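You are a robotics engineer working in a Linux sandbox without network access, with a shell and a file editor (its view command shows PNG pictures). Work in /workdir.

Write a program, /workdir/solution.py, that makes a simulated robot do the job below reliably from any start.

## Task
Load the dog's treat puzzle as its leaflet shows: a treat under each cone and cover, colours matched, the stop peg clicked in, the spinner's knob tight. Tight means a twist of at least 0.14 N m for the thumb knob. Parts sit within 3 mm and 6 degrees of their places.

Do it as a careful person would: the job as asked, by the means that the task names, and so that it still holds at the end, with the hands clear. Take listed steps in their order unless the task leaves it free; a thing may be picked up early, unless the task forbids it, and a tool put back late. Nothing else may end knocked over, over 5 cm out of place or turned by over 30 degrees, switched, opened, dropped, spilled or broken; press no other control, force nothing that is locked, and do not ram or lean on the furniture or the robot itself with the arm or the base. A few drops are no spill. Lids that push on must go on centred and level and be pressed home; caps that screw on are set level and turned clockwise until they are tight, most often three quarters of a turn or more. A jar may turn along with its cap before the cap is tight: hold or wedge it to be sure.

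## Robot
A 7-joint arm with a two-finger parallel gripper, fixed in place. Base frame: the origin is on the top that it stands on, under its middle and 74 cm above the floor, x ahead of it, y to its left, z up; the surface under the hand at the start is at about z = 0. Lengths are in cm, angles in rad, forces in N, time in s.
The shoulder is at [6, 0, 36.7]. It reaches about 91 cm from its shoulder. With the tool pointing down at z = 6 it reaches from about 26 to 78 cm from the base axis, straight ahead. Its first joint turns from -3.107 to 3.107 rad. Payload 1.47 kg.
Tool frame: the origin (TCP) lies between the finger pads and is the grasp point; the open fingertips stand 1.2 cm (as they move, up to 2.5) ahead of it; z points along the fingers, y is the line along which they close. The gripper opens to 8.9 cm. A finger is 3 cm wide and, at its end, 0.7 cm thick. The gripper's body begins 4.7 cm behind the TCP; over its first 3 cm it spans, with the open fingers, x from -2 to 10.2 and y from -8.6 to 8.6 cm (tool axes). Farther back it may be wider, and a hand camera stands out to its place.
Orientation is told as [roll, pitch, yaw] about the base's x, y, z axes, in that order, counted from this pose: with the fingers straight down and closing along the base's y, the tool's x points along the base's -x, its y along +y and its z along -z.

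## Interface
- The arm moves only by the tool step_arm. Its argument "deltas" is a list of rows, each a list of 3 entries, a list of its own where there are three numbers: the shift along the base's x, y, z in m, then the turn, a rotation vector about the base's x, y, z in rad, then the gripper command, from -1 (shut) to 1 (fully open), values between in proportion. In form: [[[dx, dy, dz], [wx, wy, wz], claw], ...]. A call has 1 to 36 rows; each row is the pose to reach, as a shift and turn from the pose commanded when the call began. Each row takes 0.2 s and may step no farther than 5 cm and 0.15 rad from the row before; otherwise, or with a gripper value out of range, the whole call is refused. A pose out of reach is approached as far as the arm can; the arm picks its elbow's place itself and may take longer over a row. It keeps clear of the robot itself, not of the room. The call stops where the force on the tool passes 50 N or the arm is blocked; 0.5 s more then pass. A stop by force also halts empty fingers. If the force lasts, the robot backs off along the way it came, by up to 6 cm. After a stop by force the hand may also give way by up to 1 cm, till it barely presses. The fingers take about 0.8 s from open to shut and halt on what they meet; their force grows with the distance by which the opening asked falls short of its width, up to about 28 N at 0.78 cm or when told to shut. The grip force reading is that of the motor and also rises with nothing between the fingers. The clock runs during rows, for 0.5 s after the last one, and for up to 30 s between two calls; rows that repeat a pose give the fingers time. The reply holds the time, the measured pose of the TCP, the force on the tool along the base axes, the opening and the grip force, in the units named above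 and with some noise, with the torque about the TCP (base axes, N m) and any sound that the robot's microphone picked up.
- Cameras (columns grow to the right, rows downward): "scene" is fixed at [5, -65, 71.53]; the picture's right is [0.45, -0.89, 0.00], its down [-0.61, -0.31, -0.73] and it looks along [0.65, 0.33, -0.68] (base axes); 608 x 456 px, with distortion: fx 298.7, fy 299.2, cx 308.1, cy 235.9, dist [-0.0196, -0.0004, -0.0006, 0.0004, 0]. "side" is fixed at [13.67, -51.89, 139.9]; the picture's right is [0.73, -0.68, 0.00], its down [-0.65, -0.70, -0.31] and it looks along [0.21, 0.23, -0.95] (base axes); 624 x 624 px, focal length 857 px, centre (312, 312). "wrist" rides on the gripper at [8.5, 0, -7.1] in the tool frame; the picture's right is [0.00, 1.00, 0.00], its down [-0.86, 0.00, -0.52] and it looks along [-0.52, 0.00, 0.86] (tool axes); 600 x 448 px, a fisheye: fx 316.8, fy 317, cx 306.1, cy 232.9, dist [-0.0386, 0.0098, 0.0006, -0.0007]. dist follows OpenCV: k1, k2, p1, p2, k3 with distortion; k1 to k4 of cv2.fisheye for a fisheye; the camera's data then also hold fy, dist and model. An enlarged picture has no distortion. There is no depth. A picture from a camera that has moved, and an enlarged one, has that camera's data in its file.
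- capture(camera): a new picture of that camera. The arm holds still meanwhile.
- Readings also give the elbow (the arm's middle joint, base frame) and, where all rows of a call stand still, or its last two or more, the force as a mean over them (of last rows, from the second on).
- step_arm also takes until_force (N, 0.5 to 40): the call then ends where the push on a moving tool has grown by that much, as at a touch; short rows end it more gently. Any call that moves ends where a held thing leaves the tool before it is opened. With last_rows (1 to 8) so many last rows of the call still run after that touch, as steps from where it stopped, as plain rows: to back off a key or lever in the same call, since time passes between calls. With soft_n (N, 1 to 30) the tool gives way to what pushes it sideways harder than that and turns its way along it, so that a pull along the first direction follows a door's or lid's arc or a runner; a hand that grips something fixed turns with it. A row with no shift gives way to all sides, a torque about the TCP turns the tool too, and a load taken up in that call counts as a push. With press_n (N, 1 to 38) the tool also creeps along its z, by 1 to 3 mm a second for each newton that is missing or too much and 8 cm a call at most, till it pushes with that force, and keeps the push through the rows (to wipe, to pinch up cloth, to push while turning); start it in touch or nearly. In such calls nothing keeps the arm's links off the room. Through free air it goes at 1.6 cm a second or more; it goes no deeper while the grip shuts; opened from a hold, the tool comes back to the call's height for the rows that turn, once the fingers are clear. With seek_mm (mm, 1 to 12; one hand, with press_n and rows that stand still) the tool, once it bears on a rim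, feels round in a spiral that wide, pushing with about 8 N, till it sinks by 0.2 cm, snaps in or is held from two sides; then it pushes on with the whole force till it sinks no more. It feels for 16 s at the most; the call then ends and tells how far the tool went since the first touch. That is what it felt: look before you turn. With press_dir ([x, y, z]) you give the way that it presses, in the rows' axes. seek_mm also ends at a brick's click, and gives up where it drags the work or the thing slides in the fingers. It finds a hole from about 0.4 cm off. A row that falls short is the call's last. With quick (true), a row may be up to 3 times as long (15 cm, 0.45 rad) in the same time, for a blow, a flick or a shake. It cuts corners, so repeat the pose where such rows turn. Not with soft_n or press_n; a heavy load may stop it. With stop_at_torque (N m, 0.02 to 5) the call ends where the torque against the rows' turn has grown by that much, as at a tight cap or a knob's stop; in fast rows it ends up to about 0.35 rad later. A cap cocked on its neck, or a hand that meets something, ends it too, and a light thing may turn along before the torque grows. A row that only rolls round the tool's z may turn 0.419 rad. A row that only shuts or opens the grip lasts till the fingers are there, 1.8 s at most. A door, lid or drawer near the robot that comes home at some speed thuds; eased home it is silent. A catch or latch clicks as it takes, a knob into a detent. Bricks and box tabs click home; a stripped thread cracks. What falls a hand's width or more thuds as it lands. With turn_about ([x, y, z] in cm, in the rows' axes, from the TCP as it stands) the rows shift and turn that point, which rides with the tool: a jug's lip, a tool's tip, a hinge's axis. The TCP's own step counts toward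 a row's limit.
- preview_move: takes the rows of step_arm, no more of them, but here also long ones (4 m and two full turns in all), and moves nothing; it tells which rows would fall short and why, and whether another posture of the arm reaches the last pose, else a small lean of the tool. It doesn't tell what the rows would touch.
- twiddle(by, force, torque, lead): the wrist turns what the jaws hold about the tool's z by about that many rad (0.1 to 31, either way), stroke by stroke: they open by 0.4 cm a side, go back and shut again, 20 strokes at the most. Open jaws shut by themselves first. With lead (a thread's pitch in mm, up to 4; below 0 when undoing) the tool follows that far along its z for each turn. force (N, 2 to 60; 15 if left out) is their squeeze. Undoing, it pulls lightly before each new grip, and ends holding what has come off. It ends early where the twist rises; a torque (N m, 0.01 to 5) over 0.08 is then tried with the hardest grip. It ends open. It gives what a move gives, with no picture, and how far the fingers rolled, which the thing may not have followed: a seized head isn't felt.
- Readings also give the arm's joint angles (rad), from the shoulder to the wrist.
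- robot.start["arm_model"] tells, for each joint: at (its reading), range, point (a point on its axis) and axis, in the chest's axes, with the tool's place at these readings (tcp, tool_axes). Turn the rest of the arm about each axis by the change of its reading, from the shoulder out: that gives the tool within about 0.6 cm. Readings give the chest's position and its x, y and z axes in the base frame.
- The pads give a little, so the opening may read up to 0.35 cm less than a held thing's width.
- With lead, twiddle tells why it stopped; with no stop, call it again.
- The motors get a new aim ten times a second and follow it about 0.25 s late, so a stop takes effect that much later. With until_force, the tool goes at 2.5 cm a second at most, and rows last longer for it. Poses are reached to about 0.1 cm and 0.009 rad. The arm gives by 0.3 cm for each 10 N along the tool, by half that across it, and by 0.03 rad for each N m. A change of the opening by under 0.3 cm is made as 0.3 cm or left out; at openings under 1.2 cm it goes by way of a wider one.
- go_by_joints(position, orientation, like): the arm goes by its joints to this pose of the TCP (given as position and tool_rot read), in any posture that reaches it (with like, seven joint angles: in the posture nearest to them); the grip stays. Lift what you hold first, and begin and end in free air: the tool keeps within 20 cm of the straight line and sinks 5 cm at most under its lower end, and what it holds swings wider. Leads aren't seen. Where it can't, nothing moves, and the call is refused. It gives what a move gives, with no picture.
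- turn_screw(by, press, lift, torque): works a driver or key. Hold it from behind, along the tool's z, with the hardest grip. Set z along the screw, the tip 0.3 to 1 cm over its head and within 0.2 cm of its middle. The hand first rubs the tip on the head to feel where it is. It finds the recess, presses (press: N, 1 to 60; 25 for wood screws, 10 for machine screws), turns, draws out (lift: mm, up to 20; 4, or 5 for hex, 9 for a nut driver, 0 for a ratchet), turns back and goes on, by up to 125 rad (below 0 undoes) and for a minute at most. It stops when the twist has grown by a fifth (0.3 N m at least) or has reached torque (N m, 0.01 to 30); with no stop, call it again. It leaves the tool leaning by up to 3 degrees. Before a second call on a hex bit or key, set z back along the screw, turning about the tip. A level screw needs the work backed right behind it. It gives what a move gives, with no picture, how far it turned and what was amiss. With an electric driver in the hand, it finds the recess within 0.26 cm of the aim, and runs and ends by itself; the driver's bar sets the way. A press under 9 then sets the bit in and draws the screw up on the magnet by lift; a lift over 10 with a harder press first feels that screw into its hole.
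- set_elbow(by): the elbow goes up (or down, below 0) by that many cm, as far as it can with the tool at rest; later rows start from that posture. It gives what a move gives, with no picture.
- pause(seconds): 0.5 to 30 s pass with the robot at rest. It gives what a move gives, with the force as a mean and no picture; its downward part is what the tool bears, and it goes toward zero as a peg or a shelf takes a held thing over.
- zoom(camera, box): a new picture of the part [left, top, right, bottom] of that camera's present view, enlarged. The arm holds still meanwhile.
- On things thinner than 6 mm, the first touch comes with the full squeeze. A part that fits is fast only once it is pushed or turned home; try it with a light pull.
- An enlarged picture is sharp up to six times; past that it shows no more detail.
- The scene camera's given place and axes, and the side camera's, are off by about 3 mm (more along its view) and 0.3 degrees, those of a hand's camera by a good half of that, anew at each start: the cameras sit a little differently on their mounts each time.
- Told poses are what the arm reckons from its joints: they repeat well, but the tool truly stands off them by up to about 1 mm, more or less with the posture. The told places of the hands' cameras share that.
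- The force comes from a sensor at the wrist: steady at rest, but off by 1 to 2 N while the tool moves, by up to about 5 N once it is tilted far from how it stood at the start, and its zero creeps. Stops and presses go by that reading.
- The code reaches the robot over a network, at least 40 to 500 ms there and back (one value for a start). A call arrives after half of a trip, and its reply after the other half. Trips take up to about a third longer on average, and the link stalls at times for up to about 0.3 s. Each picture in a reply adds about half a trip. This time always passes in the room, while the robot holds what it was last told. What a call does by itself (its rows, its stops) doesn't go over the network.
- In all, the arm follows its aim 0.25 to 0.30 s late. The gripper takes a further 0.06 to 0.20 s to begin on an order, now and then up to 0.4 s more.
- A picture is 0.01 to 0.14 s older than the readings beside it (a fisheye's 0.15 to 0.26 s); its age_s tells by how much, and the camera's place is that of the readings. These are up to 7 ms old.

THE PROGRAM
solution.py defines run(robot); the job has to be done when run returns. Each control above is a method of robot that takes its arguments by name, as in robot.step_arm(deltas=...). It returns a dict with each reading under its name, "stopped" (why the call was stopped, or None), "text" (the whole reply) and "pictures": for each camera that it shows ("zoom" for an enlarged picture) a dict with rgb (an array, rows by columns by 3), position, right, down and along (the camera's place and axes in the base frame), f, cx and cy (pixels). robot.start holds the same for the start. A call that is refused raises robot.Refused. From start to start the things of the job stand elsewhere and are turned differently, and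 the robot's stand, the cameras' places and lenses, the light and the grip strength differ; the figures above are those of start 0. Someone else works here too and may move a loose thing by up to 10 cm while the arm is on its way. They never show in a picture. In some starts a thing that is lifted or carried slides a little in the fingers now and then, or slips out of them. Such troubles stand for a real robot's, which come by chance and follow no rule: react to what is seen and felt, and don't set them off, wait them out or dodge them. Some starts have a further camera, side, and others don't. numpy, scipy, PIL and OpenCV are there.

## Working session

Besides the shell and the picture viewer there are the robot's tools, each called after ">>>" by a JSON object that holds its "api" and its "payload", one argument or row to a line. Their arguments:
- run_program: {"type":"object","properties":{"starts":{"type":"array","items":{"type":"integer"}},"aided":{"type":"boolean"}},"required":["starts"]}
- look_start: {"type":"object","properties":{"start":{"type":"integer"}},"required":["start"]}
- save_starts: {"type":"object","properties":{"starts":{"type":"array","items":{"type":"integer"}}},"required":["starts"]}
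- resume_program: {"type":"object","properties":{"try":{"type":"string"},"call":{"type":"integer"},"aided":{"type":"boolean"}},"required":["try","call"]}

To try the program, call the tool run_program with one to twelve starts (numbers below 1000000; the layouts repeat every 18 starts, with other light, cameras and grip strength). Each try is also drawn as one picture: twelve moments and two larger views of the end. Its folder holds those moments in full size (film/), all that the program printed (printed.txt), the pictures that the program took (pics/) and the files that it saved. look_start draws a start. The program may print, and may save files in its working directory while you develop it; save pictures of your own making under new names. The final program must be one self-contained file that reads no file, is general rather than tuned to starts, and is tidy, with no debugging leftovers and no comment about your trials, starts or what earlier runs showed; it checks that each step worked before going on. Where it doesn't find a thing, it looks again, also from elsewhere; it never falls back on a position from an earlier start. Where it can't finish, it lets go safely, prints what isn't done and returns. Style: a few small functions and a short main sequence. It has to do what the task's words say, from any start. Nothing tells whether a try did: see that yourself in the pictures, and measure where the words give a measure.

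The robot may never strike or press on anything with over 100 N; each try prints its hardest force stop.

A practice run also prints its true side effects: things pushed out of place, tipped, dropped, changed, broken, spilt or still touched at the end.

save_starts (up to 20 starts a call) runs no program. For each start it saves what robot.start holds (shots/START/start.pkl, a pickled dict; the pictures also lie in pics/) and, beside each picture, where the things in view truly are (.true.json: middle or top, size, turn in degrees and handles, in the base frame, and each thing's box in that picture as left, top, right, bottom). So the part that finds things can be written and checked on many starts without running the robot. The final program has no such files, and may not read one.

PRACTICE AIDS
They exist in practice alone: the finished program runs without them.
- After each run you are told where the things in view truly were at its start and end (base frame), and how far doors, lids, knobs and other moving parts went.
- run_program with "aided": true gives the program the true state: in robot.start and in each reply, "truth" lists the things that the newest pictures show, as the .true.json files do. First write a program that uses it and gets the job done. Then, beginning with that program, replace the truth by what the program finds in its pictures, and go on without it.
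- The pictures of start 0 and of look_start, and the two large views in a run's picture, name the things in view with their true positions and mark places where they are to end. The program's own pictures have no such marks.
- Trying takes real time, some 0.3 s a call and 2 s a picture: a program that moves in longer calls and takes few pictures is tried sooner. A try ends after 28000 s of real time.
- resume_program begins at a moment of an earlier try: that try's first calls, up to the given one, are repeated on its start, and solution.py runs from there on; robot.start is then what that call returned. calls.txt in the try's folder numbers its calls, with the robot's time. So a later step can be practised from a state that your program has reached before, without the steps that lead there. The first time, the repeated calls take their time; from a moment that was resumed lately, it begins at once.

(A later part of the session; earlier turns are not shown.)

```bash
cd /workdir; cat src/3_motion.py src/4_plan.py
```

```text
# ---------------------------------------------------------------- the arm

def tool_pose(point, heading, lean):
    """The tool pointing down with its camera towards `heading`, leaning so that the camera's side rises."""
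    return frame(*point, heading, -lean, np.pi)


def posture(pose):
    """A tool pose as the arm sees it: bearing, radius, height, the camera's heading from outward, pitch, roll."""
    x, y = pose[:2, 3] - SHOULDER[:2]
    roll, pitch, heading = Rotation.from_matrix(pose[:3, :3]).as_euler("xyz")
    bearing = np.arctan2(y, x)
    return np.array([bearing, np.hypot(x, y), pose[2, 3], wrap(heading - bearing), pitch, wrap(roll - np.pi)])


def pose_at(posture):
    bearing, radius, height, heading, pitch, roll = posture
    return frame(SHOULDER[0] + radius * np.cos(bearing), SHOULDER[1] + radius * np.sin(bearing), height,
                 heading + bearing, pitch, roll + np.pi)


def offset(start, pose):
    """The shift and the rotation vector from one pose to another, in the base's axes."""
    turn = pose[..., :3, :3] @ np.swapaxes(start[..., :3, :3], -1, -2)
    return pose[..., :3, 3] - start[..., :3, 3], Rotation.from_matrix(turn).as_rotvec()


def chain(joints):
    """The poses of the seven joints and of the tool, for rows of joint angles."""
    poses = [np.eye(4)]
    for link, axis, angles in zip(LINKS, JOINT_AXES, joints.T):
        step = np.tile(link, (len(angles), 1, 1))
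        step[:, :3, :3] = Rotation.from_rotvec(np.outer(angles, axis)).as_matrix()
        poses.append(poses[-1] @ step)
    return np.stack(poses[1:] + [poses[-1] @ TOOL_LINK], 1)


def drawn_to(joints, tools, rounds):
    """The joint angles that these turn into as the tool goes to these poses: the arm moves as little as it can."""
    for _ in range(rounds):
        links = chain(joints)
        axes = (links[:, :7, :3, :3] @ JOINT_AXES[:, :, None])[..., 0]
        effects = np.concatenate([np.cross(axes, links[:, 7:, :3, 3] - links[:, :7, :3, 3]) / 100, axes], -1)
        shift, turn = offset(links[:, 7], tools)
        wanted = np.hstack([shift / 100, turn])[..., None]
        steps = (effects @ np.linalg.solve(effects.swapaxes(1, 2) @ effects + 2e-4 * np.eye(6), wanted))[..., 0]
        joints = joints + steps / np.maximum(2 * abs(steps).max(1, keepdims=True), 1)
    return joints


def easy_joints(tools):
    """Joint angles for these tool poses with the elbow up and the wrist as straight as may be. Where the tool
    points under the stand, the elbow leans aside if that keeps the last joint from its end."""
    seeds = [[bearing, 0.3, 0, 2.2, 0, 0.5 + pitch * np.cos(heading), -heading]
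             for bearing, _, _, heading, pitch, _ in map(posture, tools)]
    joints = drawn_to(np.array(seeds), tools, 8)
    excess = (joints[:, 6] - np.clip(joints[:, 6], -2.6, 2.6)) * by_the_stand(tools @ frame(z=APPROACH)) * (tools[:, 2, 2] > -0.72)
    return drawn_to(joints + np.outer(excess, [1.6, 0, -1.1, 0, 1.3, 0, -1]), tools, 5) if excess.any() else joints


def trace(joints, ways):
    """The joint angles along several ways that begin at these angles."""
    path = [np.tile(joints, (len(ways), 1))]
    for row in range(max(map(len, ways))):
        path.append(drawn_to(path[-1], np.array([way[min(row, len(way) - 1)] for way in ways]), 2))
    return [angles[1:len(way) + 1] for way, angles in zip(ways, np.swapaxes(path, 0, 1))]


def leeway(joints, tools):
    """How far these angles are from the joints' ends; 0 where they don't give these tool poses."""
    shift, turn = offset(chain(joints)[:, 7], tools)
    reached = np.linalg.norm(shift, axis=1) + 10 * np.linalg.norm(turn, axis=1) < 0.5
    return reached * np.minimum(joints - JOINT_ENDS[0], JOINT_ENDS[1] - joints).min(1)


def sweep(postures):
    """Poses a row apart on the way through these postures."""
    poses = []
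    for start, end in zip(postures, postures[1:]):
        change = end - start
        length = np.linalg.norm(change[:3] * [max(start[1], end[1]), 1, 1])
        turn = np.linalg.norm([change[0] + change[3], change[4], change[5]])
        rows = int(np.ceil(max(length / 3, turn / 0.12)))
        poses += [pose_at(start + change * (k + 1) / rows) for k in range(rows)]
    return poses


def line(start, goal, step):
    """Poses at most a step apart on the straight way from one pose to another."""
    shift, turn = offset(start, goal)
    rows = int(max(np.linalg.norm(shift) / step, np.linalg.norm(turn) / 0.1)) + 1
    poses = [shifted(start, shift * k / rows) for k in range(1, rows + 1)]
    for k, pose in enumerate(poses, 1):
        pose[:3, :3] = twist([0, 0, 0, *turn * k / rows])[:3, :3] @ start[:3, :3]
    return poses


class Hand:
    """The robot's tool, with its latest readings."""

    def __init__(self, robot):
        self.robot = robot
        self.claw = 1.0
        self.mount = np.eye(4)
        self.heard = ""
        self.unloaded = np.zeros(3)
        self.read(robot.start)

    def read(self, reply):
        self.reply = reply
        self.heard += str(reply.get("heard", ""))
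        self.pose = frame(*reply["position"], *reply["tool_rot"][::-1]) @ np.diag([-1.0, 1, -1, 1])
        self.gap = reply["finger_gap"]
        self.posture = posture(self.pose)
        self.joints = np.array(reply["joint angles"])
        wound = self.joints[4] + self.joints[6]
        self.posture[3] = wrap(self.posture[3] + wound) - wound
        return reply

    def rows(self, poses):
        offsets = (offset(self.pose, pose) for pose in poses)
        return [[(shift / 100).tolist(), turn.tolist(), self.claw] for shift, turn in offsets]

    def follow(self, poses, **options):
        """Go through these poses; tells whether that ran to its end."""
        size = 36 if np.linalg.norm(offset(self.pose, poses[min(len(poses) - 1, 20)])[1]) < 1.2 else 22
        if self.read(self.robot.step_arm(deltas=self.rows(poses[:size]), **options))["stopped"]:
            return False
        return len(poses) <= size or (self.at(poses[size - 1], 1.0) and self.follow(poses[size:], **options))

    def at(self, pose, slack):
        shift, turn = offset(self.pose, pose)
        return np.linalg.norm(shift) < slack and np.linalg.norm(turn) < slack / 10

    def straight(self, goal, step=1.5, **options):
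        """Go in a straight line; tells whether the tool got there."""
        return self.follow(line(self.pose, goal, step) + [goal], **options) and self.at(goal, 0.4)

    def weigh(self):
        """Note the force that is read while nothing touches."""
        self.unloaded = np.array(self.reply["contact_force"])

    def borne(self):
        """The force with which the tool is held up."""
        return self.reply["contact_force"][2] - self.unloaded[2]

    def push(self, force, over=None):
        """Take a step towards pushing down with this force: over that pose, or else with no force sideways."""
        shift = (self.reply["contact_force"] - self.unloaded - [0, 0, force]) * [0.03, 0.03, 0.04]
        if over is not None:
            shift[:2] = over[:2, 3] - self.pose[:2, 3]
        self.follow([shifted(self.pose, np.clip(shift, -0.4, 0.4) * k / 3) for k in (1, 2, 3, 3, 3)])

    def settle(self):
        """Push down lightly and give way sideways until the tool is at rest, then ease off; gives its height at rest."""
        for _ in range(12):
            self.push(6)
            if np.linalg.norm(self.reply["contact_force"] - self.unloaded - [0, 0, 6]) < 1.2:
                break
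        height = self.pose[2, 3]
        self.push(2)
        return height

    def pull(self, goal):
        """Rise to a pose, unless something holds the tool back; tells whether it got there."""
        return self.straight(goal, 0.4, until_force=7 + np.clip(self.borne(), 0, 20))

    def press_home(self, lowest, over=None):
        """Push harder and harder until a snap is heard or the tool is down at that height; then ease off."""
        for force in (*range(6, 48, 3), 47, 47):
            if "snap" not in self.heard and self.pose[2, 3] > lowest:
                self.push(force, over)
        for _ in range(12):
            if self.borne() > 4:
                self.push(max(self.borne() - 8, 1), over)

    def swing(self, pose, joints):
        """Go to a pose by the joints. The tool swings about meanwhile."""
        angles = Rotation.from_matrix(pose[:3, :3] * [-1, 1, -1]).as_euler("xyz")
        self.read(self.robot.go_by_joints(position=pose[:3, 3].tolist(), orientation=angles.tolist(), like=joints.tolist()))

    def set_gap(self, gap):
        self.claw = float(np.clip(2 * gap / FULL_GAP - 1, -1, 1))
        self.follow([self.pose])

    def look(self):
        return self.view(self.robot.capture(camera="wrist"))

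    def view(self, reply):
        view = View(reply["pictures"]["wrist"])
        view.pose = view.told @ self.mount
        return view.without(hand_bodies(self.pose, self.gap))


# ---------------------------------------------------------------- planning

LEANS = np.radians([0, 8, -8, 15, -15, 22, -22, 30, -30, 37, 44, 50, 56])
OPEN, LET_GO = 1.5, 0.8  # how much wider than a part the fingers stand to come to it, and to leave it
APPROACH, LIFT = 7.0, 3.5
HEIGHTS = (0, 7, 8.5, 10, 11.5, 13, 15, 18, 24, 31, 38)  # at which the tool may travel
HOLDS = [(0.5, 0, 0.9), (0.5, 0, 0.5), (0.5, 0.7, 0.6), (0.5, -0.7, 0.6),  # on a fallen part: how far up its axis,
         (1.0, 0, 0.6), (1.0, 0, 0.3), (0.5, 0, 0.2)]  # and how far the fingertips stand aside and beyond that point
SKEWS = (0, 0.22, -0.22, 0.48, -0.48)  # by which the closing fingers may have to turn a cover
RESTS = [(11.5, -4.5), (9.5, -1.0), (3.0, 1.0), (12.5, 8.0)]  # flat places on the board


def hand_balls(gap):
    """The hand as balls in the tool frame: centres, and radii that hold a safety margin."""
    boxes = zip(finger_boxes(gap) + PALM_BOXES + [CAMERA_BOX], [0, 0.1, 0.4, 0.6] * 2 + [0.8] * 4)
    balls = [(point, margin) for box, margin in boxes for point in box_points(box, 0.75 + 1.5 * margin)]
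    return np.array([point for point, _ in balls]), np.array([margin for _, margin in balls])


def grip_on(kind, heading, lean):
    """The tool's pose on a part, in the part's frame. A leaning hand holds with its fingers' lower corners."""
    aside = min(0.9, 1.5 * abs(lean))
    corner = kind.grip_height - min(0.35, 1.4 * abs(lean))
    height = corner + (1.5 - aside) * np.sin(abs(lean)) + 0.6 * np.cos(lean)
    return tool_pose((0, 0, height), heading, lean) @ frame(np.sign(lean) * aside, 0, 0.6 - tip_reach(kind.width))


def backed(poses, distance):
    """Tool poses drawn back from a grip: by the stand along the fingers, elsewhere between that and straight up."""
    poses = np.array(poses)
    poses[..., :3, 3] += distance * unit(np.multiply.outer(~by_the_stand(poses), [0, 0, 1]) - poses[..., :3, 2])
    return poses


class Scene:
    """What is known to stand on the table."""

    def __init__(self):
        self.board = self.leaflet = None
        self.loose = []
        self.fitted = []  # things in their places, with poses in the board's frame
        self.homes = []  # points of the table on which parts stood at first

    def things(self):
        return self.loose + [Thing(thing.kind, self.board @ thing.pose) for thing in self.fitted]

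    def bodies(self, solids):
        return [apply(self.board, solid.points) for solid in solids]

    def lacks(self, kind):
        return sum(thing.kind is kind for thing in self.loose + self.fitted) < kind.count

    def floor(self, kind, point):
        """The height at which a part stands at this point: on the table, on the board or in a well."""
        spot = apply(inv(self.board), point)[0] * [1, 1, 0]
        if kind is TREAT and np.linalg.norm(spot[:2] - WELLS, axis=1).min() < 1.2:
            return WELL_FLOOR
        return BOARD_TOP if SLAB.distance(spot + [0, 0, 1]) < 0 else 0.0

    def add(self, new):
        """Take note of a loose thing, unless a better sighting speaks against it."""
        twins = [thing for thing in self.loose + self.fitted if thing.kind is new.kind and new.kind.count == 1]
        rivals = twins + [thing for thing in self.loose if apart(thing.pose, new.pose) < 2.2]
        if all(thing.quality <= new.quality and thing not in self.fitted for thing in rivals):
            self.loose = [thing for thing in self.loose if thing not in rivals] + [new]

    def obstacles(self):
        """Poses with their solids, and a margin to keep from them."""
        found = [(np.eye(4), STAND, 0.25)]
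        if self.leaflet is not None:
            found += [(self.leaflet @ EASEL_SLOPE, [EASEL_SOLID], 0.3), (self.leaflet, [WALL], 0)]
        elif self.board is not None:
            found.append((self.board, BACKYARD, 0))
        if self.board is not None:
            found.append((self.board, BOARD_SOLIDS, 0))
        return found + [(thing.pose, thing.kind.solids, 0.2) for thing in self.things()]

    def clearances(self, centres, radii, skip=None):
        """For each set of balls, its distances from the table and from every obstacle, as far as they are small."""
        found = [(centres[..., 2] - radii).min(1)]
        for pose, solids, margin in self.obstacles():
            if skip is None or pose is not skip.pose:
                local = apply(inv(pose), centres)
                corners, border = np.vstack([solid.points for solid in solids]), radii[:, None] + 4
                near = np.all((local > corners.min(0) - border) & (local < corners.max(0) + border), -1)
                distances = np.full(near.shape, np.inf)
                distances[near] = np.min([solid.distance(local[near]) for solid in solids], axis=0)
                found.append((distances - radii).min(1) - margin)
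        return np.array(found)

    def room(self, poses, joints, gap, skip=None, load=None):
        """The clearances of the hand, its load and the forearm at these tool poses and joint angles."""
        points, radii = hand_balls(gap)
        if load:
            points = np.vstack([points, apply(load.pose, load.kind.points[::3])])
            radii = np.pad(radii, (0, len(points) - len(radii)))
        links = chain(joints)
        arm = [apply(poses, [[0, 0, -23]]), apply(links[:, 4], [[0, 0, -back] for back in (0, 9, 18)]), links[:, 3:4, :3, 3]]
        return self.clearances(np.concatenate([apply(poses, points), *arm], 1), np.append(radii, [6, 6.5, 5.5, 6, 8]), skip)

    def costs(self, poses, gap, skip=None, least=0.1):
        """How awkward each tool pose is; infinite where it is out of reach or nearer than `least` to something."""
        poses = np.array(poses)
        joints = easy_joints(poses)
        play = leeway(joints, poses)
        bent_back = np.maximum(0.3 - joints[:, 5], 0) * np.linalg.norm(poses[:, :2, 2], axis=1)  # there the wrist may flip
        costs = joints ** 2 @ [0, 0, 0.4, 0, 0.3, 0, 0.15] + 6 * bent_back + 12 * np.maximum(0.5 - play, 0) ** 2
        reached = play > 0.22
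        costs[~reached] = np.inf
        if reached.any():
            room = self.room(poses[reached], joints[reached], gap, skip)
            costs[reached] += np.where(room.min(0) < least, np.inf, (np.maximum(1.3 - room[1:], 0) ** 2).sum(0))
        return costs

    def pick_costs(self, tools, thing):
        """The cost of coming to a thing with each of these tool poses."""
        stages = [(APPROACH, OPEN), (LIFT, OPEN), (0, OPEN), (0, 0)]
        return sum(self.costs(backed(tools, back), thing.kind.width + slack, thing) for back, slack in stages) / 2.5

    def place_costs(self, places, grip, thing):
        """The cost of letting go of a thing at each of these poses, with the tool at `grip` on it."""
        drops = places[:, 2, 3] - places[:, 2, 3].min()
        return self.costs(places @ grip, thing.kind.width + LET_GO, thing) + 1.5 * drops

    def grasp(self, thing, places, steepest=np.inf, headings=None):
        """The best tool pose on a standing thing from which it can be brought to one of these poses, or None."""
        kind, best, least = thing.kind, None, np.inf
        for lean in LEANS[abs(LEANS) <= steepest]:
            for heading in headings or kind.twists:
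                grip, cost = grip_on(kind, heading, lean), 6 * abs(lean) + abs(np.sin(2 * heading))
                if cost < least:
                    tools = thing.pose @ kind.turns @ grip
                    picks = cost + self.pick_costs(tools, thing)
                    cost = picks.min() + (self.place_costs(places, grip, thing).min() if picks.min() < least else 0)
                    if cost < least:
                        best, least = tools[picks.argmin()], cost
        return best

    def any_grasp(self, thing):
        """A tool pose on a thing, however it lies, from which it can be put down nearest to upright, or None."""
        kind = thing.kind
        leans = np.radians(np.arange(-180, 180, 7.5))
        holds = list(product(kind.twists, SKEWS if kind in COVERS else [0], HOLDS))
        grips = np.array([[tool_pose((0, 0, kind.grip_height + up), heading + skew, lean)
                           @ frame(aside, 0, depth - tip_reach(kind.width))
                           for heading, skew, (up, aside, depth) in holds] for lean in leans])
        tools = thing.pose @ kind.turns[:, None, None] @ grips
        slope, downward = abs(tools[..., 2, 1]), -tools[..., 2, 2]
        unturned = np.maximum(np.maximum(leans - 1.1, -leans - 0.4), 0)[:, None]
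        costs = 8 * unturned + 2 * np.arccos(np.clip(downward, -1, 1)) + 5 * slope
        costs += [10 * abs(skew) + 0.3 * HOLDS.index(hold) for _, skew, hold in holds]
        usable = (slope < slope.min() + 0.15) & (downward > 0.37)
        tools, costs = tools[usable], costs[usable]
        for batch in np.array_split(costs.argsort(), len(costs) // 200 + 1):
            totals = costs[batch] + self.pick_costs(tools[batch], thing)
            if totals.min() < np.inf:
                return tools[batch[totals.argmin()]]
        return None

    def rest(self, load):
        """A tool pose at which to put the load down on a free and handy place, as near to upright as may be."""
        spots = np.vstack([apply(self.board, [[*spot, BOARD_TOP] for spot in RESTS]), *self.homes])
        upright = np.arctan2(load.pose[0, 2], -load.pose[2, 2])
        gap = load.kind.width + LET_GO
        tools, costs = [], []
        for lean in np.unique(np.clip(upright, -np.arange(0.1, 1.4, 0.12), np.arange(0.1, 1.4, 0.12))):
            tool = tool_pose((0, 0, 0), 0, lean)
            part, fingers = Thing(load.kind, tool @ load.pose), apply(tool, hand_balls(gap)[0])
            lowest = min(np.vstack(part.bodies())[:, 2].min(), fingers[:, 2].min() - 0.25)
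            tool = shifted(tool, -np.append(part.middle()[:2], lowest))
            for spot in spots:
                bearing, radius = posture(frame(*spot))[:2]
                for heading in np.arange(-1.8, 1.9, 0.6):
                    tools.append(frame(*spot, bearing + heading) @ tool)
                    costs.append(10 * tilt_of(part.pose) * (1 + spot[2] / 10) + max(0, 28 - radius, radius - 64))
        tools = np.array(tools)
        points = apply(tools @ load.pose, load.kind.points[::3])
        points[..., 2] = BOARD_TOP + 0.8
        free = self.clearances(points, np.zeros(points.shape[1]))[1:].min(0)
        costs = np.where(free > 0.7, costs + np.maximum(3 - free, 0) + self.costs(tools, gap), np.inf)
        if costs.min() == np.inf:
            raise Trouble(f"there is no place to put the {load.kind.name} down")
        return tools[costs.argmin()]

    def touch_pose(self, point, stances, stroke=(0, 0, 0)):
        """A tool pose that sets the shut fingertips on a point, best side by side along `stroke`, or None.
        A stance is a lean, and how far the tips' middle then stands aside."""
        tools, costs = [], []
        for (lean, aside), turn in product(stances, np.arange(24) * np.pi / 12):
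            tools.append(tool_pose(point, np.arctan2(stroke[1], stroke[0]) + turn, lean) @ frame(aside, 0, -tip_reach(0)))
            costs.append(30 * abs(lean) + 5 * abs(tools[-1][:3, 0] @ stroke))
        skip = Thing(None, self.board) if 0 < self.floor(TREAT, point) < BOARD_TOP else None  # they may enter a well
        costs = np.array(costs) + self.costs(tools, 0, skip) + self.costs([raised(tool, 4) for tool in tools], 0)
        return tools[costs.argmin()] if costs.min() < np.inf else None

    def ways_out(self, thing):
        """Level directions from a thing, those that lead to the most room and into easy reach first; with some
        chance in it, so that a way that failed isn't kept to."""
        middle, angles = thing.middle(), np.arange(12) * np.pi / 6
        ways = np.column_stack([np.cos(angles), np.sin(angles), 0 * angles])
        probes = [*middle[:2], self.floor(PEG, middle) + 0.5] + 3 * ways[:, None] + 2.5 * ways
        free = self.clearances(probes.reshape(-1, 1, 3), np.zeros(1), thing).min(0).reshape(12, 12) > 0.3
        radii = np.linalg.norm((middle + 3 * ways - SHOULDER)[:, :2], axis=1)
        return ways[np.argsort(0.02 * abs(radii - 45) - free.mean(1) + np.random.uniform(0, 0.35, 12))]

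    def viewpoint(self, point, distance, gap, heading, best_lean):
        """A tool pose that shows this point from that far or farther, best with this lean and this heading from outward."""
        bearing = np.arctan2(point[1], point[0] - SHOULDER[0])
        turns, leans = np.array(list(product(np.linspace(-2.4, 2.4, 13), np.radians([-10, 0, 15, 30, 45, 60])))).T
        tools = [tool_pose((0, 0, 0), bearing + turn, lean) for turn, lean in zip(turns, leans)]
        for far in (distance, distance + 10, distance + 20):
            poses = [shifted(tool, point - apply(tool @ CAMERA, [0, 0, far])[0]) for tool in tools]
            costs = self.costs(poses, gap, least=2.0)
            costs += 8 * abs(leans - best_lean) if heading is None else 3 * abs(leans - best_lean) + 2 * abs(turns - heading)
            if costs.min() < np.inf:
                return poses[costs.argmin()]
        return pose_at([np.clip(bearing, -1.5, 1.5), 42, 33, 0, -0.5, 0])

    def route(self, hand, goal, load=None, wound=np.inf, then=()):
        """Poses from the hand to a tool pose, or None: the lowest way that is roomy, or else the roomiest. No joint
        may come to its end on it, nor when the tool goes straight on through the poses `then`. `wound` bounds the
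        arm's roll at the end, and every joint's turn in four rows."""
        start, end, tips = hand.posture, posture(goal), np.array([hand.pose, goal])
        outs = (0, 4) if min(start[1], end[1]) < 28 else (0,)  # a step away from the stand before rising
        ways = []
        for out, height, radii in product(outs, HEIGHTS, ((0, 100), (28, 64), (38, 55), (50, 55))):
            ends = np.array([start] * 4 + [end] * 4)
            ends[1:7, 1] += out * (ends[1:7, 1] < 28)
            ends[2:6, 2] = np.maximum(ends[2:6, 2], height)
            ends[3:5, 1] = np.clip(ends[3:5, 1], *radii)
            ways.append(sweep(ends) + [goal] * 2)
        onward = [pose for stop, next_stop in zip([goal, *then], then) for pose in line(stop, next_stop, 2)]
        least = min(0.12, leeway(hand.joints[None], tips[:1])[0] - 0.02)
        at_tips = self.room(tips, np.vstack([hand.joints, easy_joints(tips[1:])]), hand.gap, load=load).min(0)
        roomiest, most = None, -np.inf
        for way, joints in zip(ways, trace(hand.joints, [way + onward for way in ways])):
            steady = max(4 * abs(np.diff(joints, axis=0)).max(), *abs(joints[-1, [2, 4]])) < wound and abs(joints[-1, 0]) < min(wound + 1.1, 2.8)
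            if steady and leeway(joints, np.array(way + onward)).min() > max(least, 0):
                poses, joints = np.array(way), joints[:len(way)]
                room = self.room(poses, joints, hand.gap, load=load).min(0)
                away = np.linalg.norm(poses[:, None, :3, 3] - tips[:, :3, 3], axis=-1)
                spare = (room - np.minimum((at_tips - 0.1 + 0.15 * away).min(1), 1.5)).min()
                if spare > 0:
                    return way
                if spare > most + 0.1 and room.min() > min(0.2, at_tips.min() - 0.4):
                    roomiest, most = way, spare
        return roomiest
```

```bash
cd /workdir; sed -n 1,330p src/5_job.py
```

```text
# ---------------------------------------------------------------- looking about

SEARCH = [(26, 0), (-26, 0), (0, 0), (24, -18), (-24, -18), (0, -22), (42, 0), (-42, 0), (28, 18), (-28, 18)]  # board frame


class Scout:
    """The hand, what it holds and what its camera has told of the table."""

    def __init__(self, robot):
        self.robot, self.hand, self.scene = robot, Hand(robot), Scene()
        self.load = None  # the held thing, with its pose in the tool frame
        self.lost = {}  # where a kind of part went missing
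        self.troubles = 0  # since the last step that was finished

    def grips(self, kind):
        return kind.width - kind.squeeze + 0.08 < self.hand.gap < kind.width + 0.5 and self.hand.reply["grasp_force"] > 1.5

    def feel_load(self):
        if self.load and not self.grips(self.load.kind):
            kind, self.load = self.load.kind, None
            self.lost[kind] = self.hand.pose[:3, 3]
            raise Trouble(f"the {kind.name} slipped out of the fingers")

    def travel(self, goal, *then):
        """Go to a tool pose so that the arm can go straight on through the poses `then`. Where that doesn't work,
        raise the elbow, and after that change the arm's whole posture."""
        hand = self.hand
        for attempt, wound in enumerate((1.45, 2.6 if self.load else 1.45, 2.7, np.inf)):
            if attempt == 1:
                hand.read(self.robot.set_elbow(by=40))
            elif attempt > 1:
                self.regroup(goal)
            if way := self.scene.route(hand, goal, self.load, wound, then):
                hand.follow(way)
            self.feel_load()
            if way and hand.at(goal, 0.6):
                return
        raise Trouble("the arm did not get to its goal")

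    def regroup(self, goal):
        """Go high up, and there into the posture from which the arm comes down to this goal with ease."""
        hand, scene = self.hand, self.scene
        above = [0 if scene.board is None else posture(scene.board)[0], 42, 35]
        turns = product((hand.posture[3], 0, -1.5, 1.5), (hand.posture[4], 0), [0])
        ways = (scene.route(hand, pose_at([*above, *turn]), self.load) for turn in turns)
        if (way := next(filter(None, ways), None)) and hand.follow(way) and hand.at(way[-1], 3):
            upright = by_the_stand(goal @ frame(z=APPROACH))
            rise = sweep([posture(goal), np.append(above, posture(goal)[3:] * [1, not upright, 1])]) or [goal]
            hand.swing(rise[-1], trace(easy_joints(goal[None])[0], [rise])[0][-1])
        self.feel_load()

    def look_at(self, point, distance, heading=0.0, lean=0.45):
        self.travel(self.scene.viewpoint(point, distance, self.hand.gap, heading, lean))
        return self.hand.look()

    def on_board(self, spots):
        return list(apply(self.scene.board, [[*spot, BOARD_TOP] for spot in spots]))

    def find_the_board(self, views, bearings):
        """Find the board in these pictures, or else from high up at these bearings."""
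        while views or bearings:
            if not views:
                self.travel(pose_at([bearings.pop(0), 42, 33, 0, -0.5, 0]))
                views = [self.hand.look()]
            board = find_board(views.pop(0))
            if board is not None:
                self.scene.board = board
                return
        raise Trouble("the board was not found")

    def survey(self):
        """Find the board, the leaflet and the parts, and how the camera sits on the hand."""
        hand, scene, start = self.hand, self.scene, self.robot.start
        views = [View(start["pictures"]["scene"]), hand.view(start)]
        hand.straight(raised(hand.pose, max(0, 33 - hand.pose[2, 3])))
        self.find_the_board(views, [hand.posture[0], 0, -0.6, 0.6])
        views = [self.look_at(point, 40) for point in self.on_board([(0, 3), (27, 0), (-27, 0)])]
        scene.board = fit(views, BOARD_MODEL, scene.board, ON_TABLE, (1.5, 0.8, 0.4)).pose
        scene.leaflet = find_leaflet(views, scene.board).pose
        close = [self.look_at(self.on_board([(0, 0)])[0], 24, heading, 0) for heading in (-1.6, 0, 1.6)]
        hand.mount, scene.board = calibrate(close, scene.board)
        for view in views:
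            view.pose = view.told @ hand.mount
            self.notice(view)
        for heading, point in product((-1.2, 1.2), self.on_board(SEARCH[:2])):
            if any(scene.lacks(kind) for kind in KINDS):
                self.notice(self.look_at(point, 32, heading, 0.15))
        scene.homes = [thing.pose[:3, 3] for thing in scene.loose]

    def notice(self, view):
        """Bring the list of things that stand on the table up to date with a picture."""
        scene = self.scene
        fixed = scene.bodies(BOARD_SOLIDS) + [STAND[0].points, apply(scene.leaflet, EASEL)]
        fixed += [body for thing in scene.things() if thing.pose[2, 3] > 0.5 for body in thing.bodies()]
        covered = view.hidden | view.paint(fixed, 0.2)

        def plain(kind, pose):
            pixels = view.project(apply(pose, kind.points))
            return np.mean(view.lookup(covered, pixels, True)) < 0.2 and view.scale(pose[:3, 3]) > 5.5

        scene.loose = [thing for thing in scene.loose
                       if not plain(thing.kind, thing.pose) or has_colour(view, thing.kind, thing.pose)]
        for kind in KINDS:
            for found in detect(view, kind, covered):
                x, y, _ = apply(inv(scene.board), found.pose[:3, 3])[0]
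                if abs(x) < 58 and abs(y) < 40 and plain(kind, found.pose):
                    scene.add(Thing(kind, found.pose, (0.15 - found.error) * min(view.scale(found.pose[:3, 3]), 8)))

    def inspect(self, kind, point):
        """Look from three sides for a part near this point, however it lies."""
        hand, scene, point = self.hand, self.scene, np.append(point[:2], 2.0)
        self.travel(raised(hand.pose, 1))
        hand.set_gap(FULL_GAP)
        known = [body for thing in scene.things() if thing.kind is kind for body in thing.bodies()]
        views = [self.look_at(point, 26, heading, lean) for heading, lean in ((-1.2, 0.1), (1.2, 0.1), (0, 1.0))]
        for view in views:
            self.notice(view)
        known += [body for thing in scene.things() if thing.kind is not kind and not thing.in_a_well() for body in thing.bodies()]
        fixed = scene.bodies(RAILS if kind in COVERS else RING_SOLIDS.get(kind.colour, []))
        views = [view.without(known + [apply(scene.leaflet, EASEL)], 0.2).without(fixed, 0) for view in views]
        nooks = [scene.board @ nook for nook in NOOKS.get(kind, []) if apart(scene.board @ nook, frame(*point)) < 20]
        pose = find_anyhow(views, kind, point, scene.floor, nooks)
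        if pose is not None:
            scene.add(Thing(kind, pose, SURE))

    def locate(self, kind):
        """The loose parts of this kind, the best seen first; looks about until none is missing."""
        points = self.on_board(SEARCH)
        if kind in self.lost:
            last_seen = self.lost.pop(kind)
            points = [last_seen] + sorted(points, key=lambda point: np.linalg.norm(point - last_seen))
            self.inspect(kind, points.pop(0))
        while self.scene.lacks(kind):
            if not points:
                raise Trouble(f"a {kind.name} was not found")
            self.inspect(kind, points.pop(0))
        return sorted((thing for thing in self.scene.loose if thing.kind is kind), key=lambda thing: -thing.quality)

    def miss(self, thing):
        self.scene.loose = [other for other in self.scene.loose if other is not thing]
        self.lost[thing.kind] = thing.middle()

    def measure(self, view, thing, share=0.0):
        """The pose of a thing in a close view, or None if it isn't about where it should be, or less than this
        share of its outline is seen."""
        kind, eye, scene = thing.kind, view.pose[:3, 3], self.scene
        others = [other for other in scene.things() if np.linalg.norm(offset(other.pose, thing.pose)[0]) > 1]
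        confusing = [body for other in others for body in other.bodies()
                     if other.kind is kind or np.linalg.norm(other.middle() - eye) < np.linalg.norm(thing.middle() - eye)]
        on_board = scene.floor(kind, thing.pose[:3, 3]) > 0
        view = view.without(confusing + [STAND[0].points] + scene.bodies(RAILS + ([] if on_board else [SLAB])))
        rim = BOARD_TOP * (on_board and tilt_of(thing.pose) < UPRIGHT)
        ring = scene.bodies(solid for solid in RING_SOLIDS.get(kind.colour, []) if apart(scene.board @ frame(*solid.at), thing.pose) < 2)
        turns = (0, np.pi / 2) if kind in COVERS and thing.quality < SURE else (0,)
        found = min((fit_part([view], kind, thing.pose @ frame(yaw=turn), rim, ring) for turn in turns),
                    key=lambda found: found.error)
        cocked = ring and found.share < 0.88 and apart(fit_part([view.without(ring, 0)], kind, thing.pose).pose, thing.pose) > 0.38
        return found.pose if found.shows(kind) and found.share > share and has_colour(view, kind, found.pose) and not cocked else None

    def check_board(self, view, part):
        """Place the board anew by a close view that also shows this part; finds it again if it has been moved."""
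        view = view.without([body for thing in [*self.scene.things(), part] for body in thing.bodies()])
        found = fit([view], BOARD_MODEL, self.scene.board, (0.3, 0.3, 0.03, 0, 0, 0.015), (0.8, 0.4, 0.2, 0.12))
        if found.share > 0.5 and found.hits > 30:
            self.scene.board = frame(*found.pose[:2, 3], 0, yaw_of(found.pose))
            return True
        self.find_the_board([], [posture(self.scene.board)[0] + turn for turn in (0, 0.4, -0.4)])
        return False

    def sight(self, goal, share=0.0):
        """The pose of a part that stands at or near its goal, or None if three close looks don't show it."""
        if self.hand.gap < 3:
            self.hand.set_gap(3.5)
        for heading in (None, 1.6, -1.6):
            point = apply(self.scene.board, goal.middle())[0]
            view = self.look_at(point, 20, heading, 0 if goal.kind in CONES else 0.5)
            if self.check_board(view, Thing(goal.kind, self.scene.board @ goal.pose)):
                seen = self.measure(view, Thing(goal.kind, self.scene.board @ goal.pose, SURE), share)
                if seen is not None:
                    return seen
        return None

    def confirm(self, goal, slack=None):
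        """See that a part sits at its goal; gives its pose."""
        seen, wanted = self.sight(goal), self.scene.board @ goal.pose
        if seen is None:
            self.miss(Thing(goal.kind, wanted))
        elif np.any(np.abs([*(inv(wanted) @ seen)[:2, 3], yaw_of(inv(wanted) @ seen)]) > (slack or goal.kind.slack)):
            self.scene.add(Thing(goal.kind, seen, SURE))
        else:
            return seen
        raise Trouble(f"the {goal.kind.name} is not in its place")

    def review(self):
        """Look again at the fitted parts that lie open, and strike out those that have been disturbed; tells
        whether all was well."""
        scene, count = self.scene, len(self.scene.fitted)
        for goal in list(scene.fitted):
            if goal.kind is not TREAT or sum(apart(scene.board @ goal.pose, thing.pose) < 3 for thing in scene.things()) == 1:
                scene.fitted.remove(goal)
                with suppress(Trouble):
                    self.confirm(goal)
                    scene.fitted.append(goal)
        return len(scene.fitted) == count

    def started(self, goal, reach=(0.7, 0.7)):
        """The loose part that already stands at this goal, within that reach along the board's x and y, or None."""
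        if self.scene.lacks(goal.kind) and (seen := self.sight(goal, 0.92)) is not None:
            self.scene.add(Thing(goal.kind, seen, SURE))
            self.lost.pop(goal.kind, None)
        for thing in self.locate(goal.kind):
            spot = apply(inv(self.scene.board @ goal.pose), thing.pose[:3, 3])[0]
            if tilt_of(thing.pose) < UPRIGHT and np.all(abs(spot[:2]) < reach):
                return thing
        return None


# ---------------------------------------------------------------- handling

ASIDES = [(0, 0, 0)] + [radius * frame(yaw=np.radians(first + turn))[:3, 0]  # where a hole is felt for
                        for radius, first in ((0.18, 0), (0.32, 30)) for turn in (0, 180, 60, 240, 120, 300)]


class Worker(Scout):
    def reach_for(self, thing, grasp, *places):
        """Put the open fingers round a thing that is to go straight on through these poses; tells whether that
        worked, and else backs off."""
        if grasp is None:
            self.miss(thing)
            raise Trouble(f"there is no way to grip the {thing.kind.name}")
        hand, planned, grip = self.hand, thing.pose, inv(thing.pose) @ grasp
        hand.set_gap(thing.kind.width + OPEN)
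        self.travel(backed(grasp, APPROACH), grasp, *(place @ grip for place in places))
        seen = self.measure(hand.look(), thing)
        if seen is None:
            self.miss(thing)
            return False
        thing.pose, thing.quality = seen, SURE
        if apart(planned, seen) > 1.2 or np.linalg.norm(offset(planned, seen)[1]) > 0.3:
            return False
        grasp = seen @ grip
        hand.straight(backed(grasp, 4.5))
        hand.weigh()
        if hand.straight(grasp, 0.5, until_force=4):
            return True
        hand.straight(backed(grasp, APPROACH))
        self.miss(thing)
        return False

    def grip(self, thing, grasp):
        """Close the fingers on a thing; tells whether they hold it, and else backs off."""
        hand, kind, planned = self.hand, thing.kind, thing.pose
        if not self.reach_for(thing, grasp):
            return False
        hand.set_gap(kind.width - kind.squeeze)
        if not self.grips(kind):
            hand.set_gap(kind.width + OPEN)
            hand.straight(backed(hand.pose, APPROACH))
            self.miss(thing)
            return False
        self.load = Thing(kind, inv(grasp) @ planned)  # the fingers centre it between them
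        self.load.pose[[0, 2], 3] = (inv(hand.pose) @ thing.pose)[[0, 2], 3]
        self.scene.loose.remove(thing)
        return True

    def lift(self, goal):
        """Lift the load to this tool pose; it is let go if it sticks or slips."""
        if not self.hand.pull(goal) or not self.grips(self.load.kind):
            self.miss(self.let_go())

    def pick(self, thing, grasp):
        """Take a thing up: along its own axis if it may stand in a hole or on the post."""
        if self.grip(thing, grasp):
            on_board = self.scene.floor(thing.kind, thing.middle()) > 0
            axis = thing.pose[:3, 2] if tilt_of(thing.pose) < 0.8 else np.array([0, 0, 1])
            self.lift(shifted(self.hand.pose, LIFT * axis) if on_board else backed(self.hand.pose, LIFT))
        return self.load is not None

    def poke(self, point, stroke):
        """Set the shut fingertips at a point and push along a level stroke; tells whether there was room for that."""
        hand, tool = self.hand, self.scene.touch_pose(point, [(lean, 0) for lean in LEANS[::2]], unit(stroke))
        if tool is not None:
            hand.set_gap(0)
            self.travel(raised(tool, 4), tool, shifted(tool, stroke))
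            if hand.straight(tool, 0.3, until_force=3):
                hand.straight(shifted(tool, stroke), 0.15, until_force=3)
            hand.straight(raised(hand.pose, 5))
        return tool is not None

    def shove(self, thing):
        """Push a thing that can't be gripped where it lies towards more room."""
        middle = thing.middle()
        for way, height in product(self.scene.ways_out(thing), (-0.3, 0.3, 0.8)):
            behind = ((np.vstack(thing.bodies()) - middle) @ way).min() - 1.3
            if self.poke(middle + behind * way + [0, 0, height], 3.2 * way):
                break
        self.miss(thing)

    def bring(self, places, hover):
        """Hold the load over the handiest of these poses on the board, lined up by eye; gives the tool's pose for it."""
        hand, scene = self.hand, self.scene
        for _ in range(4):
            costs = scene.place_costs(scene.board @ places, inv(self.load.pose), self.load)
            if costs.min() == np.inf:
                return None
            place = places[costs.argmin()]
            tool = scene.board @ place @ inv(self.load.pose)
            self.travel(raised(tool, hover), tool)
            self.check_board(hand.look(), Thing(self.load.kind, hand.pose @ self.load.pose))
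            tool = scene.board @ place @ inv(self.load.pose)
            if hand.at(raised(tool, hover), 0.6):
                return tool
        raise Trouble(f"the {self.load.kind.name} could not be lined up")

    def fetch(self, kind, poses, hover=2.5, steepest=np.inf):
        """Take a part and hold it over one of these poses. One that has fallen over, or that can't be gripped as it
        must be, is first stood on a handier place."""
        scene = self.scene
        places = (np.array(poses)[:, None] @ kind.turns).reshape(-1, 4, 4)
        for _ in range(8):
            if self.load:
                self.put_aside()
                if self.troubles and not self.review():
                    raise Trouble("a part that was in its place has been disturbed")
            things = [thing for thing in self.locate(kind) if not thing.in_a_well()]
            things = [thing for thing in things if scene.floor(kind, thing.middle())] or things  # strays on the board first
            grasps = ((thing, scene.grasp(thing, scene.board @ places, steepest)) for thing in things if tilt_of(thing.pose) < UPRIGHT)
            thing, grasp = next(((thing, grasp) for thing, grasp in grasps if grasp is not None), (things[0], None))
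```

```bash
cd /workdir; sed -n 330,580p src/5_job.py; cat tools/t_near2.py; cat tools/t_near.py
```

```text
            thing, grasp = next(((thing, grasp) for thing, grasp in grasps if grasp is not None), (things[0], None))
            if grasp is not None:
                if self.pick(thing, grasp) and (tool := self.bring(places, hover)) is not None:
                    return tool
            elif (grasp := scene.any_grasp(thing)) is not None:
                self.pick(thing, grasp)
            else:
                self.shove(thing)
        raise Trouble(f"the {kind.name} could not be picked up")

    def insert(self, tool, start, rim, depth):
        """Feel the load into its hole or onto its post. It is in once it is `depth` lower than where it bears on the
        rim, which is `rim` over its seat, or more if it has slid in the fingers."""
        hand = self.hand
        for aside in ASIDES:
            rim = max(rim, self.lower(shifted(tool, aside), start))
            height = hand.settle() - tool[2, 3]
            self.feel_load()
            if height < rim - depth:
                return
            hand.pull(raised(hand.pose, max(start - height, 0.5)))
        raise Trouble(f"the {self.load.kind.name} did not go down to its seat")

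    def lower(self, tool, start=1.2, end=-0.3):
        """Bring the tool down until it touches; gives its height over that pose."""
        hand = self.hand
        hand.straight(raised(tool, min(start, hand.pose[2, 3] - tool[2, 3])), 1.0)
        self.feel_load()
        hand.weigh()
        hand.straight(raised(tool, end), 0.15, until_force=3)
        self.feel_load()
        return hand.pose[2, 3] - tool[2, 3]

    def let_go(self):
        """Open the fingers and lift them clear; gives the thing as it was left."""
        hand, kind = self.hand, self.load.kind
        thing = Thing(kind, hand.pose @ self.load.pose, SURE)
        hand.set_gap(kind.width + LET_GO)
        self.load = None
        hand.straight(raised(hand.pose, 5))
        return thing

    def set_down(self, tool):
        """Put the load on a flat place; gives it as it was left."""
        self.lower(tool, end=-0.5)
        thing = self.let_go()
        if tilt_of(thing.pose) < UPRIGHT:
            point = thing.middle()
            thing.pose = frame(*point[:2], self.scene.floor(thing.kind, point), yaw_of(thing.pose))
            self.scene.loose.append(thing)
        else:
            self.miss(thing)
        return thing

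    def put_aside(self):
        tool = self.scene.rest(self.load)
        self.travel(raised(tool, 2.5), tool)
        self.set_down(tool)

    def free_the_hand(self):
        """Put down what the hand still holds."""
        if self.load:
            self.lift(raised(self.hand.pose, LIFT))
        if self.load:
            self.put_aside()

    def touch(self, tool):
        """Set the shut fingertips down softly at this pose; gives their height over it."""
        hand = self.hand
        hand.set_gap(0)
        self.travel(raised(tool, 4), tool)
        hand.straight(raised(tool, 1.8))
        hand.straight(raised(tool, 0.7), 0.15, until_force=2)
        hand.weigh()
        if hand.at(raised(tool, 0.7), 0.2):
            hand.straight(raised(tool, -0.3), 0.028, until_force=1.5)
        return hand.pose[2, 3] - tool[2, 3]


# ---------------------------------------------------------------- the steps

DROPS = (1.6, 1.9, 2.2, 2.5, 2.8, 3.1, 3.8)  # from which a treat may fall into its well
SEEMING = frame(0.06, -0.025)  # by which a treat seems shifted in a dark well, where only its lit side shows
IN_A_WELL = [(lean, 1.2 * lean) for lean in (0, -0.07, -0.14, -0.2, -0.27)]  # stances of the shut fingers
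ON_THE_PEG = [(lean, 1.4 * np.sign(lean)) for lean in (0, -0.25, 0.25, -0.5, 0.5)]


def nudge_treat(worker, seen, well):
    """Draw a treat towards the middle of its well with the shut fingertips; tells whether there was room for that."""
    hand, stroke = worker.hand, unit(well[:3, 3] - seen[:3, 3]) * min(apart(seen, well), 0.4)
    tool = worker.scene.touch_pose(raised(well, TREAT.height)[:3, 3] - stroke / 2, IN_A_WELL, unit(stroke))
    if tool is not None:
        if worker.touch(tool) < 0.2:
            hand.push(3)
            hand.follow([shifted(hand.pose, stroke * k / 5) for k in (1, 2, 3, 4, 5, 5)])
        hand.straight(raised(hand.pose, 5))
    return tool is not None


def drop_treat(worker, goal):
    """Let a treat go as deep in its well as the fingers allow, and centre it there."""
    scene = worker.scene
    if fallen_in := worker.started(goal):
        scene.loose.remove(fallen_in)
    else:
        worker.lower(worker.fetch(TREAT, [raised(goal.pose, drop) for drop in DROPS], 3.0), end=0)
        worker.let_go()
    for nudges in range(5):
        seen, well = worker.confirm(goal, 0.9), scene.board @ goal.pose @ SEEMING
        if apart(seen, well) < 0.17 or nudges == 4 or not nudge_treat(worker, seen, well):
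            break
    if apart(seen, well) > 0.3:
        print("Not done: a treat lies in its well, but off the middle.")


def slide_cover(worker, goal):
    """Lay a cover before the channel's mouth and push it in, loose between the fingers so that the rails guide it."""
    hand, scene, kind = worker.hand, worker.scene, goal.kind
    thing = (worker.started(goal, (MOUTH[0] - 1.5 - goal.pose[0, 3], 0.5))
             or worker.set_down(worker.fetch(kind, [frame(*MOUTH, BOARD_TOP)])))
    slots = scene.board @ goal.pose @ kind.turns
    slot = min(slots, key=lambda slot: abs(wrap(yaw_of(slot) - yaw_of(thing.pose))))
    if not worker.reach_for(thing, scene.grasp(thing, slots, headings=[np.pi / 2]), slot, raised(slot, 5)):
        raise Trouble(f"the {kind.name} could not be reached")
    hand.set_gap(kind.width + 0.5)
    play = unit(slot[:3, 3] - thing.pose[:3, 3]) * (hand.gap - 2.12) / 2
    hand.straight(shifted(slot @ inv(thing.pose) @ hand.pose, play), 0.5, until_force=3)
    hand.set_gap(kind.width + 1.3)
    hand.straight(raised(hand.pose, 5))
    scene.loose.remove(thing)
    worker.confirm(goal)


def press_peg(worker, peg):
    """Press on the top of a peg that stands at its hole; tells whether it is then home."""
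    hand, scene = worker.hand, worker.scene
    scene.loose.remove(peg)
    home = frame(*peg.pose[:2, 3], PEG_FLOOR)
    tool, height = scene.touch_pose(raised(home, PEG.height)[:3, 3], ON_THE_PEG), 0.4
    if tool is not None:
        if worker.touch(tool) < 0.7:
            hand.press_home(tool[2, 3] - 0.2, hand.pose)
        height = hand.pose[2, 3] - tool[2, 3]
        hand.straight(raised(hand.pose, 5))
    if "snap" in hand.heard or height < 0.15:
        return True
    scene.loose.append(Thing(PEG, raised(home, height), SURE))
    return False


def click_peg(worker, goal):
    """Feel the peg into its hole and press it until it snaps in: on its top, if the grip isn't firm enough."""
    hand = worker.hand
    if "snap" not in hand.heard and not ((peg := worker.started(goal)) and press_peg(worker, peg)):
        tool = worker.fetch(PEG, [goal.pose], 3.2)
        worker.insert(tool, 2.1, 1.1, 0.22)
        hand.press_home(tool[2, 3] + 0.1)
        worker.let_go()
        if "snap" not in hand.heard:
            worker.lost[PEG] = hand.pose[:3, 3]
            raise Trouble("the stop peg has not clicked in")
    worker.confirm(goal)


def seat_cone(worker, goal):
    """Stand a cone in its ring."""
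    if fallen_in := worker.started(goal, 0.4):
        worker.scene.loose.remove(fallen_in)
    else:
        worker.insert(worker.fetch(goal.kind, [goal.pose], 2.8), 1.7, 0.75, 0.4)
        worker.let_go()
    worker.confirm(goal)


def set_spinner(worker, goal):
    """Put the spinner on its post; if it is there already, push it round by an end until it lies along the board."""
    if spinner := worker.started(goal, 0.4):
        turn = np.clip(wrap(yaw_of(worker.scene.board) - yaw_of(spinner.pose), np.pi), -0.5, 0.5)
        for end in (1, -1):
            way = np.sign(turn) * end * spinner.pose[:3, 1]
            if worker.poke(apply(spinner.pose, [4.6 * end, 0, 0.9])[0] - 3.3 * way, (0.5 + 4.6 * np.sin(abs(turn))) * way):
                break
        worker.scene.loose.remove(spinner)
    else:
        worker.insert(worker.fetch(BONE, [goal.pose], 4.5), 3.4, 1.6, 0.8)
        worker.let_go()
    worker.confirm(goal)


def screw_knob(worker, goal):
    """Set the knob on the thread and turn it until the twist asked for is reached."""
    hand, scene = worker.hand, worker.scene
    if not (knob := worker.started(goal)):
        tool = worker.fetch(KNOB, [goal.pose], 3.2, steepest=0)
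    elif worker.grip(knob, scene.grasp(knob, knob.pose[None], steepest=0)):
        tool = shifted(hand.pose, (scene.board @ goal.pose - knob.pose)[:3, 3])
    else:
        raise Trouble("the thumb knob could not be gripped again")
    worker.insert(tool, 2.0, 1.05, 0.2)
    for _ in range(5):
        stop = hand.read(worker.robot.twiddle(by=31, lead=1.25, torque=0.18))["stopped"]
        if stop:
            break
    tight = "torque asked for" in str(stop) and hand.pose[2, 3] < tool[2, 3] + 0.7
    thing = worker.let_go()
    if not tight:
        worker.miss(thing)
        raise Trouble("the thumb knob did not get tight")
    worker.confirm(goal)


STEPS = [(drop_treat, Thing(TREAT, frame(*well, WELL_FLOOR))) for well in WELLS]
STEPS += [(slide_cover, Thing(kind, frame(*SLOTS[kind.colour], BOARD_TOP))) for kind in COVERS]
STEPS += [(click_peg, Thing(PEG, frame(*PEG_HOLE, PEG_FLOOR)))]
STEPS += [(seat_cone, Thing(kind, frame(*RINGS[kind.colour], BOARD_TOP))) for kind in CONES]
STEPS += [(set_spinner, Thing(BONE, frame(*POST, BOARD_TOP))), (screw_knob, Thing(KNOB, frame(*POST, POST_SHOULDER)))]


def steps_left(worker):
    return [(action, goal) for action, goal in STEPS if goal not in worker.scene.fitted]


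def next_step(worker):
    """Do the first step that is left. After trouble, and at the end, look over what has been done."""
    action, goal = steps_left(worker)[0]
    worker.free_the_hand()
    action(worker, goal)
    worker.scene.fitted.append(goal)
    if worker.troubles or not steps_left(worker):
        worker.review()
    worker.troubles = 0


def run(robot):
    worker = Worker(robot)
    for _ in range(len(STEPS) + 30):
        try:
            if not worker.scene.homes:
                worker.survey()
            elif steps_left(worker) and worker.troubles < 7:
                next_step(worker)
        except (Trouble, robot.Refused) as trouble:
            print(f"Trouble: {trouble}.")
            worker.troubles += 1
    with suppress(Trouble, robot.Refused):
        worker.free_the_hand()
        worker.hand.straight(raised(worker.hand.pose, 8))
    if steps := steps_left(worker):
        print(f"Not done: {', '.join(goal.kind.name for _, goal in steps)}.")
import sys; args=sys.argv[1:]; sys.argv=sys.argv[:1]
from t_near import *
src=open('/workdir/tools/t_route.py').read(); exec(src[src.index('class Fake'):src.index('for i in map')]); import kin
for n in map(int,args or range(len(CASES))):
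    c=CASES[n]; s,th=case(*c); k=th.kind; t0=time.time(); g=s.any_grasp(th); t1=time.time()-t0
    if g is None: print(n,c,'NONE %.0fs'%t1,flush=True); continue
    R=Fake(c[0]); R.re=[]; w=Worker(R); w.scene=s; h=w.hand; R.leaf=s.leaflet; w.feel_load=lambda:0; msg=''
    try:
        h.straight(raised(h.pose,max(0,33-h.pose[2,3])))
        R.tag='look'; w.travel(s.viewpoint(np.append(th.pose[:2,3],2),26,8.9,0,1.0))
        h.set_gap(k.width+OPEN); R.tag='app'; w.travel(backed(g,APPROACH),g); h.straight(g); q=h.joints; h.set_gap(k.width); s.loose.remove(th); w.load=Thing(k,inv(g)@th.pose); h.straight(backed(g,LIFT))
        r=s.rest(w.load); R.tag='rest'; w.travel(raised(r,2.5),r); msg=f'OK q {q} rest {desc(r)} tilt {np.degrees(tilt_of(r@w.load.pose)):.0f}'
    except Trouble as e: msg=f'FAIL {R.tag} {e}'
    print(n,c,'%.0fs'%t1,desc(g),msg,'regroup',R.re,'hits',R.hits,'low %.0f'%R.low,flush=True)
from t_plan import *
import main
KN={k.name:k for k in KINDS}
CASES=[(1,'treat',3.41,-11.73),(1,'treat',5.47,-13.37),(1,'treat',15.93,-5.76),(1,'treat',14.68,-10.41),(2,'treat',13.4,17.37),(2,'treat',10.83,21.76),
(5,'yellow cover',14.51,-11.72),(5,'green cover',16.08,2.26),(5,'green cover',13.17,11.95),(10,'yellow cover',11.38,20.89),(11,'spinner',17.56,1.84),(11,'spinner',17.6,3.99),
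(13,'blue cone',14.16,7.77),(14,'treat',14.46,21.7),(14,'green cover',13.73,-8.97),(14,'green cover',11.25,-7.98),(15,'treat',13.13,6.09),(16,'yellow cover',14.87,-10.84),(16,'yellow cover',10.4,-9),(10,'stop peg',12.5,9),(10,'thumb knob',13,12)]
def case(i,name,x,y):
    s=scene(i); k=KN[name]; th=min((t for t in s.loose if t.kind is k),key=lambda t:apart(t.pose,frame(x,y)))
    th.pose=frame(x,y,0,yaw_of(th.pose)); s.loose=[t for t in s.loose if t is th or KINDS.index(t.kind)>KINDS.index(k) or (t.kind is k and apart(t.pose,th.pose)>3.5)]
    return s,th
def multi(tools):
    best=None
    for sw in (0,.5,-.5):
      for wr in (0,):
        seeds=[]
        for t in tools:
            w=apply(t,[0,0,-24.7])[0]; b=np.arctan2(w[1],w[0]-6)
            roll,pitch,heading=Rotation.from_matrix(t[:3,:3]).as_euler('xyz'); h=wrap(heading-b)
            seeds.append([b-sw,.4,sw,2.4,0,.5+pitch*np.cos(h),-h])
        q=drawn_to(np.array(seeds),tools,12); q[:,6]=wrap(q[:,6]); l=leeway(q,tools)
        if best is None: best=[q,l,l.copy()]
        else: m=l>best[1]; best[0][m]=q[m]; best[1][m]=l[m]
    return best
if __name__=='__main__':
  for c in CASES:
    s,th=case(*c); k=th.kind; out=[]
    for lean in (-45,-37,-30,45,52,60,67):
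        G=np.array([th.pose@T@tool_pose((0,0,k.grip_height+up),tw,np.radians(lean))@frame(a,0,d-tip_reach(k.width)) for T in k.turns for tw in (k.twists if k not in COVERS else (0,np.pi/2)) for up,a,d in HOLDS+[(.5,0,.1),(1,0,0),(1,1,.3),(1,-1,.3),(.5,1,.3),(.5,-1,.3)]])
        G=G[np.array([STAND[0].distance(apply(g,[0,0,-8])[0]) for g in G])>2]
        if not len(G): out.append(f'{lean}: none'); continue
        q,l,l0=multi(G); R=s.room(G,q,k.width+OPEN,th); ok=(l>.12)&(np.delete(R,1,0).min(0)>.05); ok0=ok&(l0>.22)
        out.append(f'{lean}:{R[1][ok].max() if ok.any() else -9:5.1f}/{R[1][ok0].max() if ok0.any() else -9:4.1f}')
    print(f'{c[0]:2} {c[1][:8]:8} u{-STAND[0].distance(np.array([*c[2:],8.5])):4.1f}',*out,flush=True)
```

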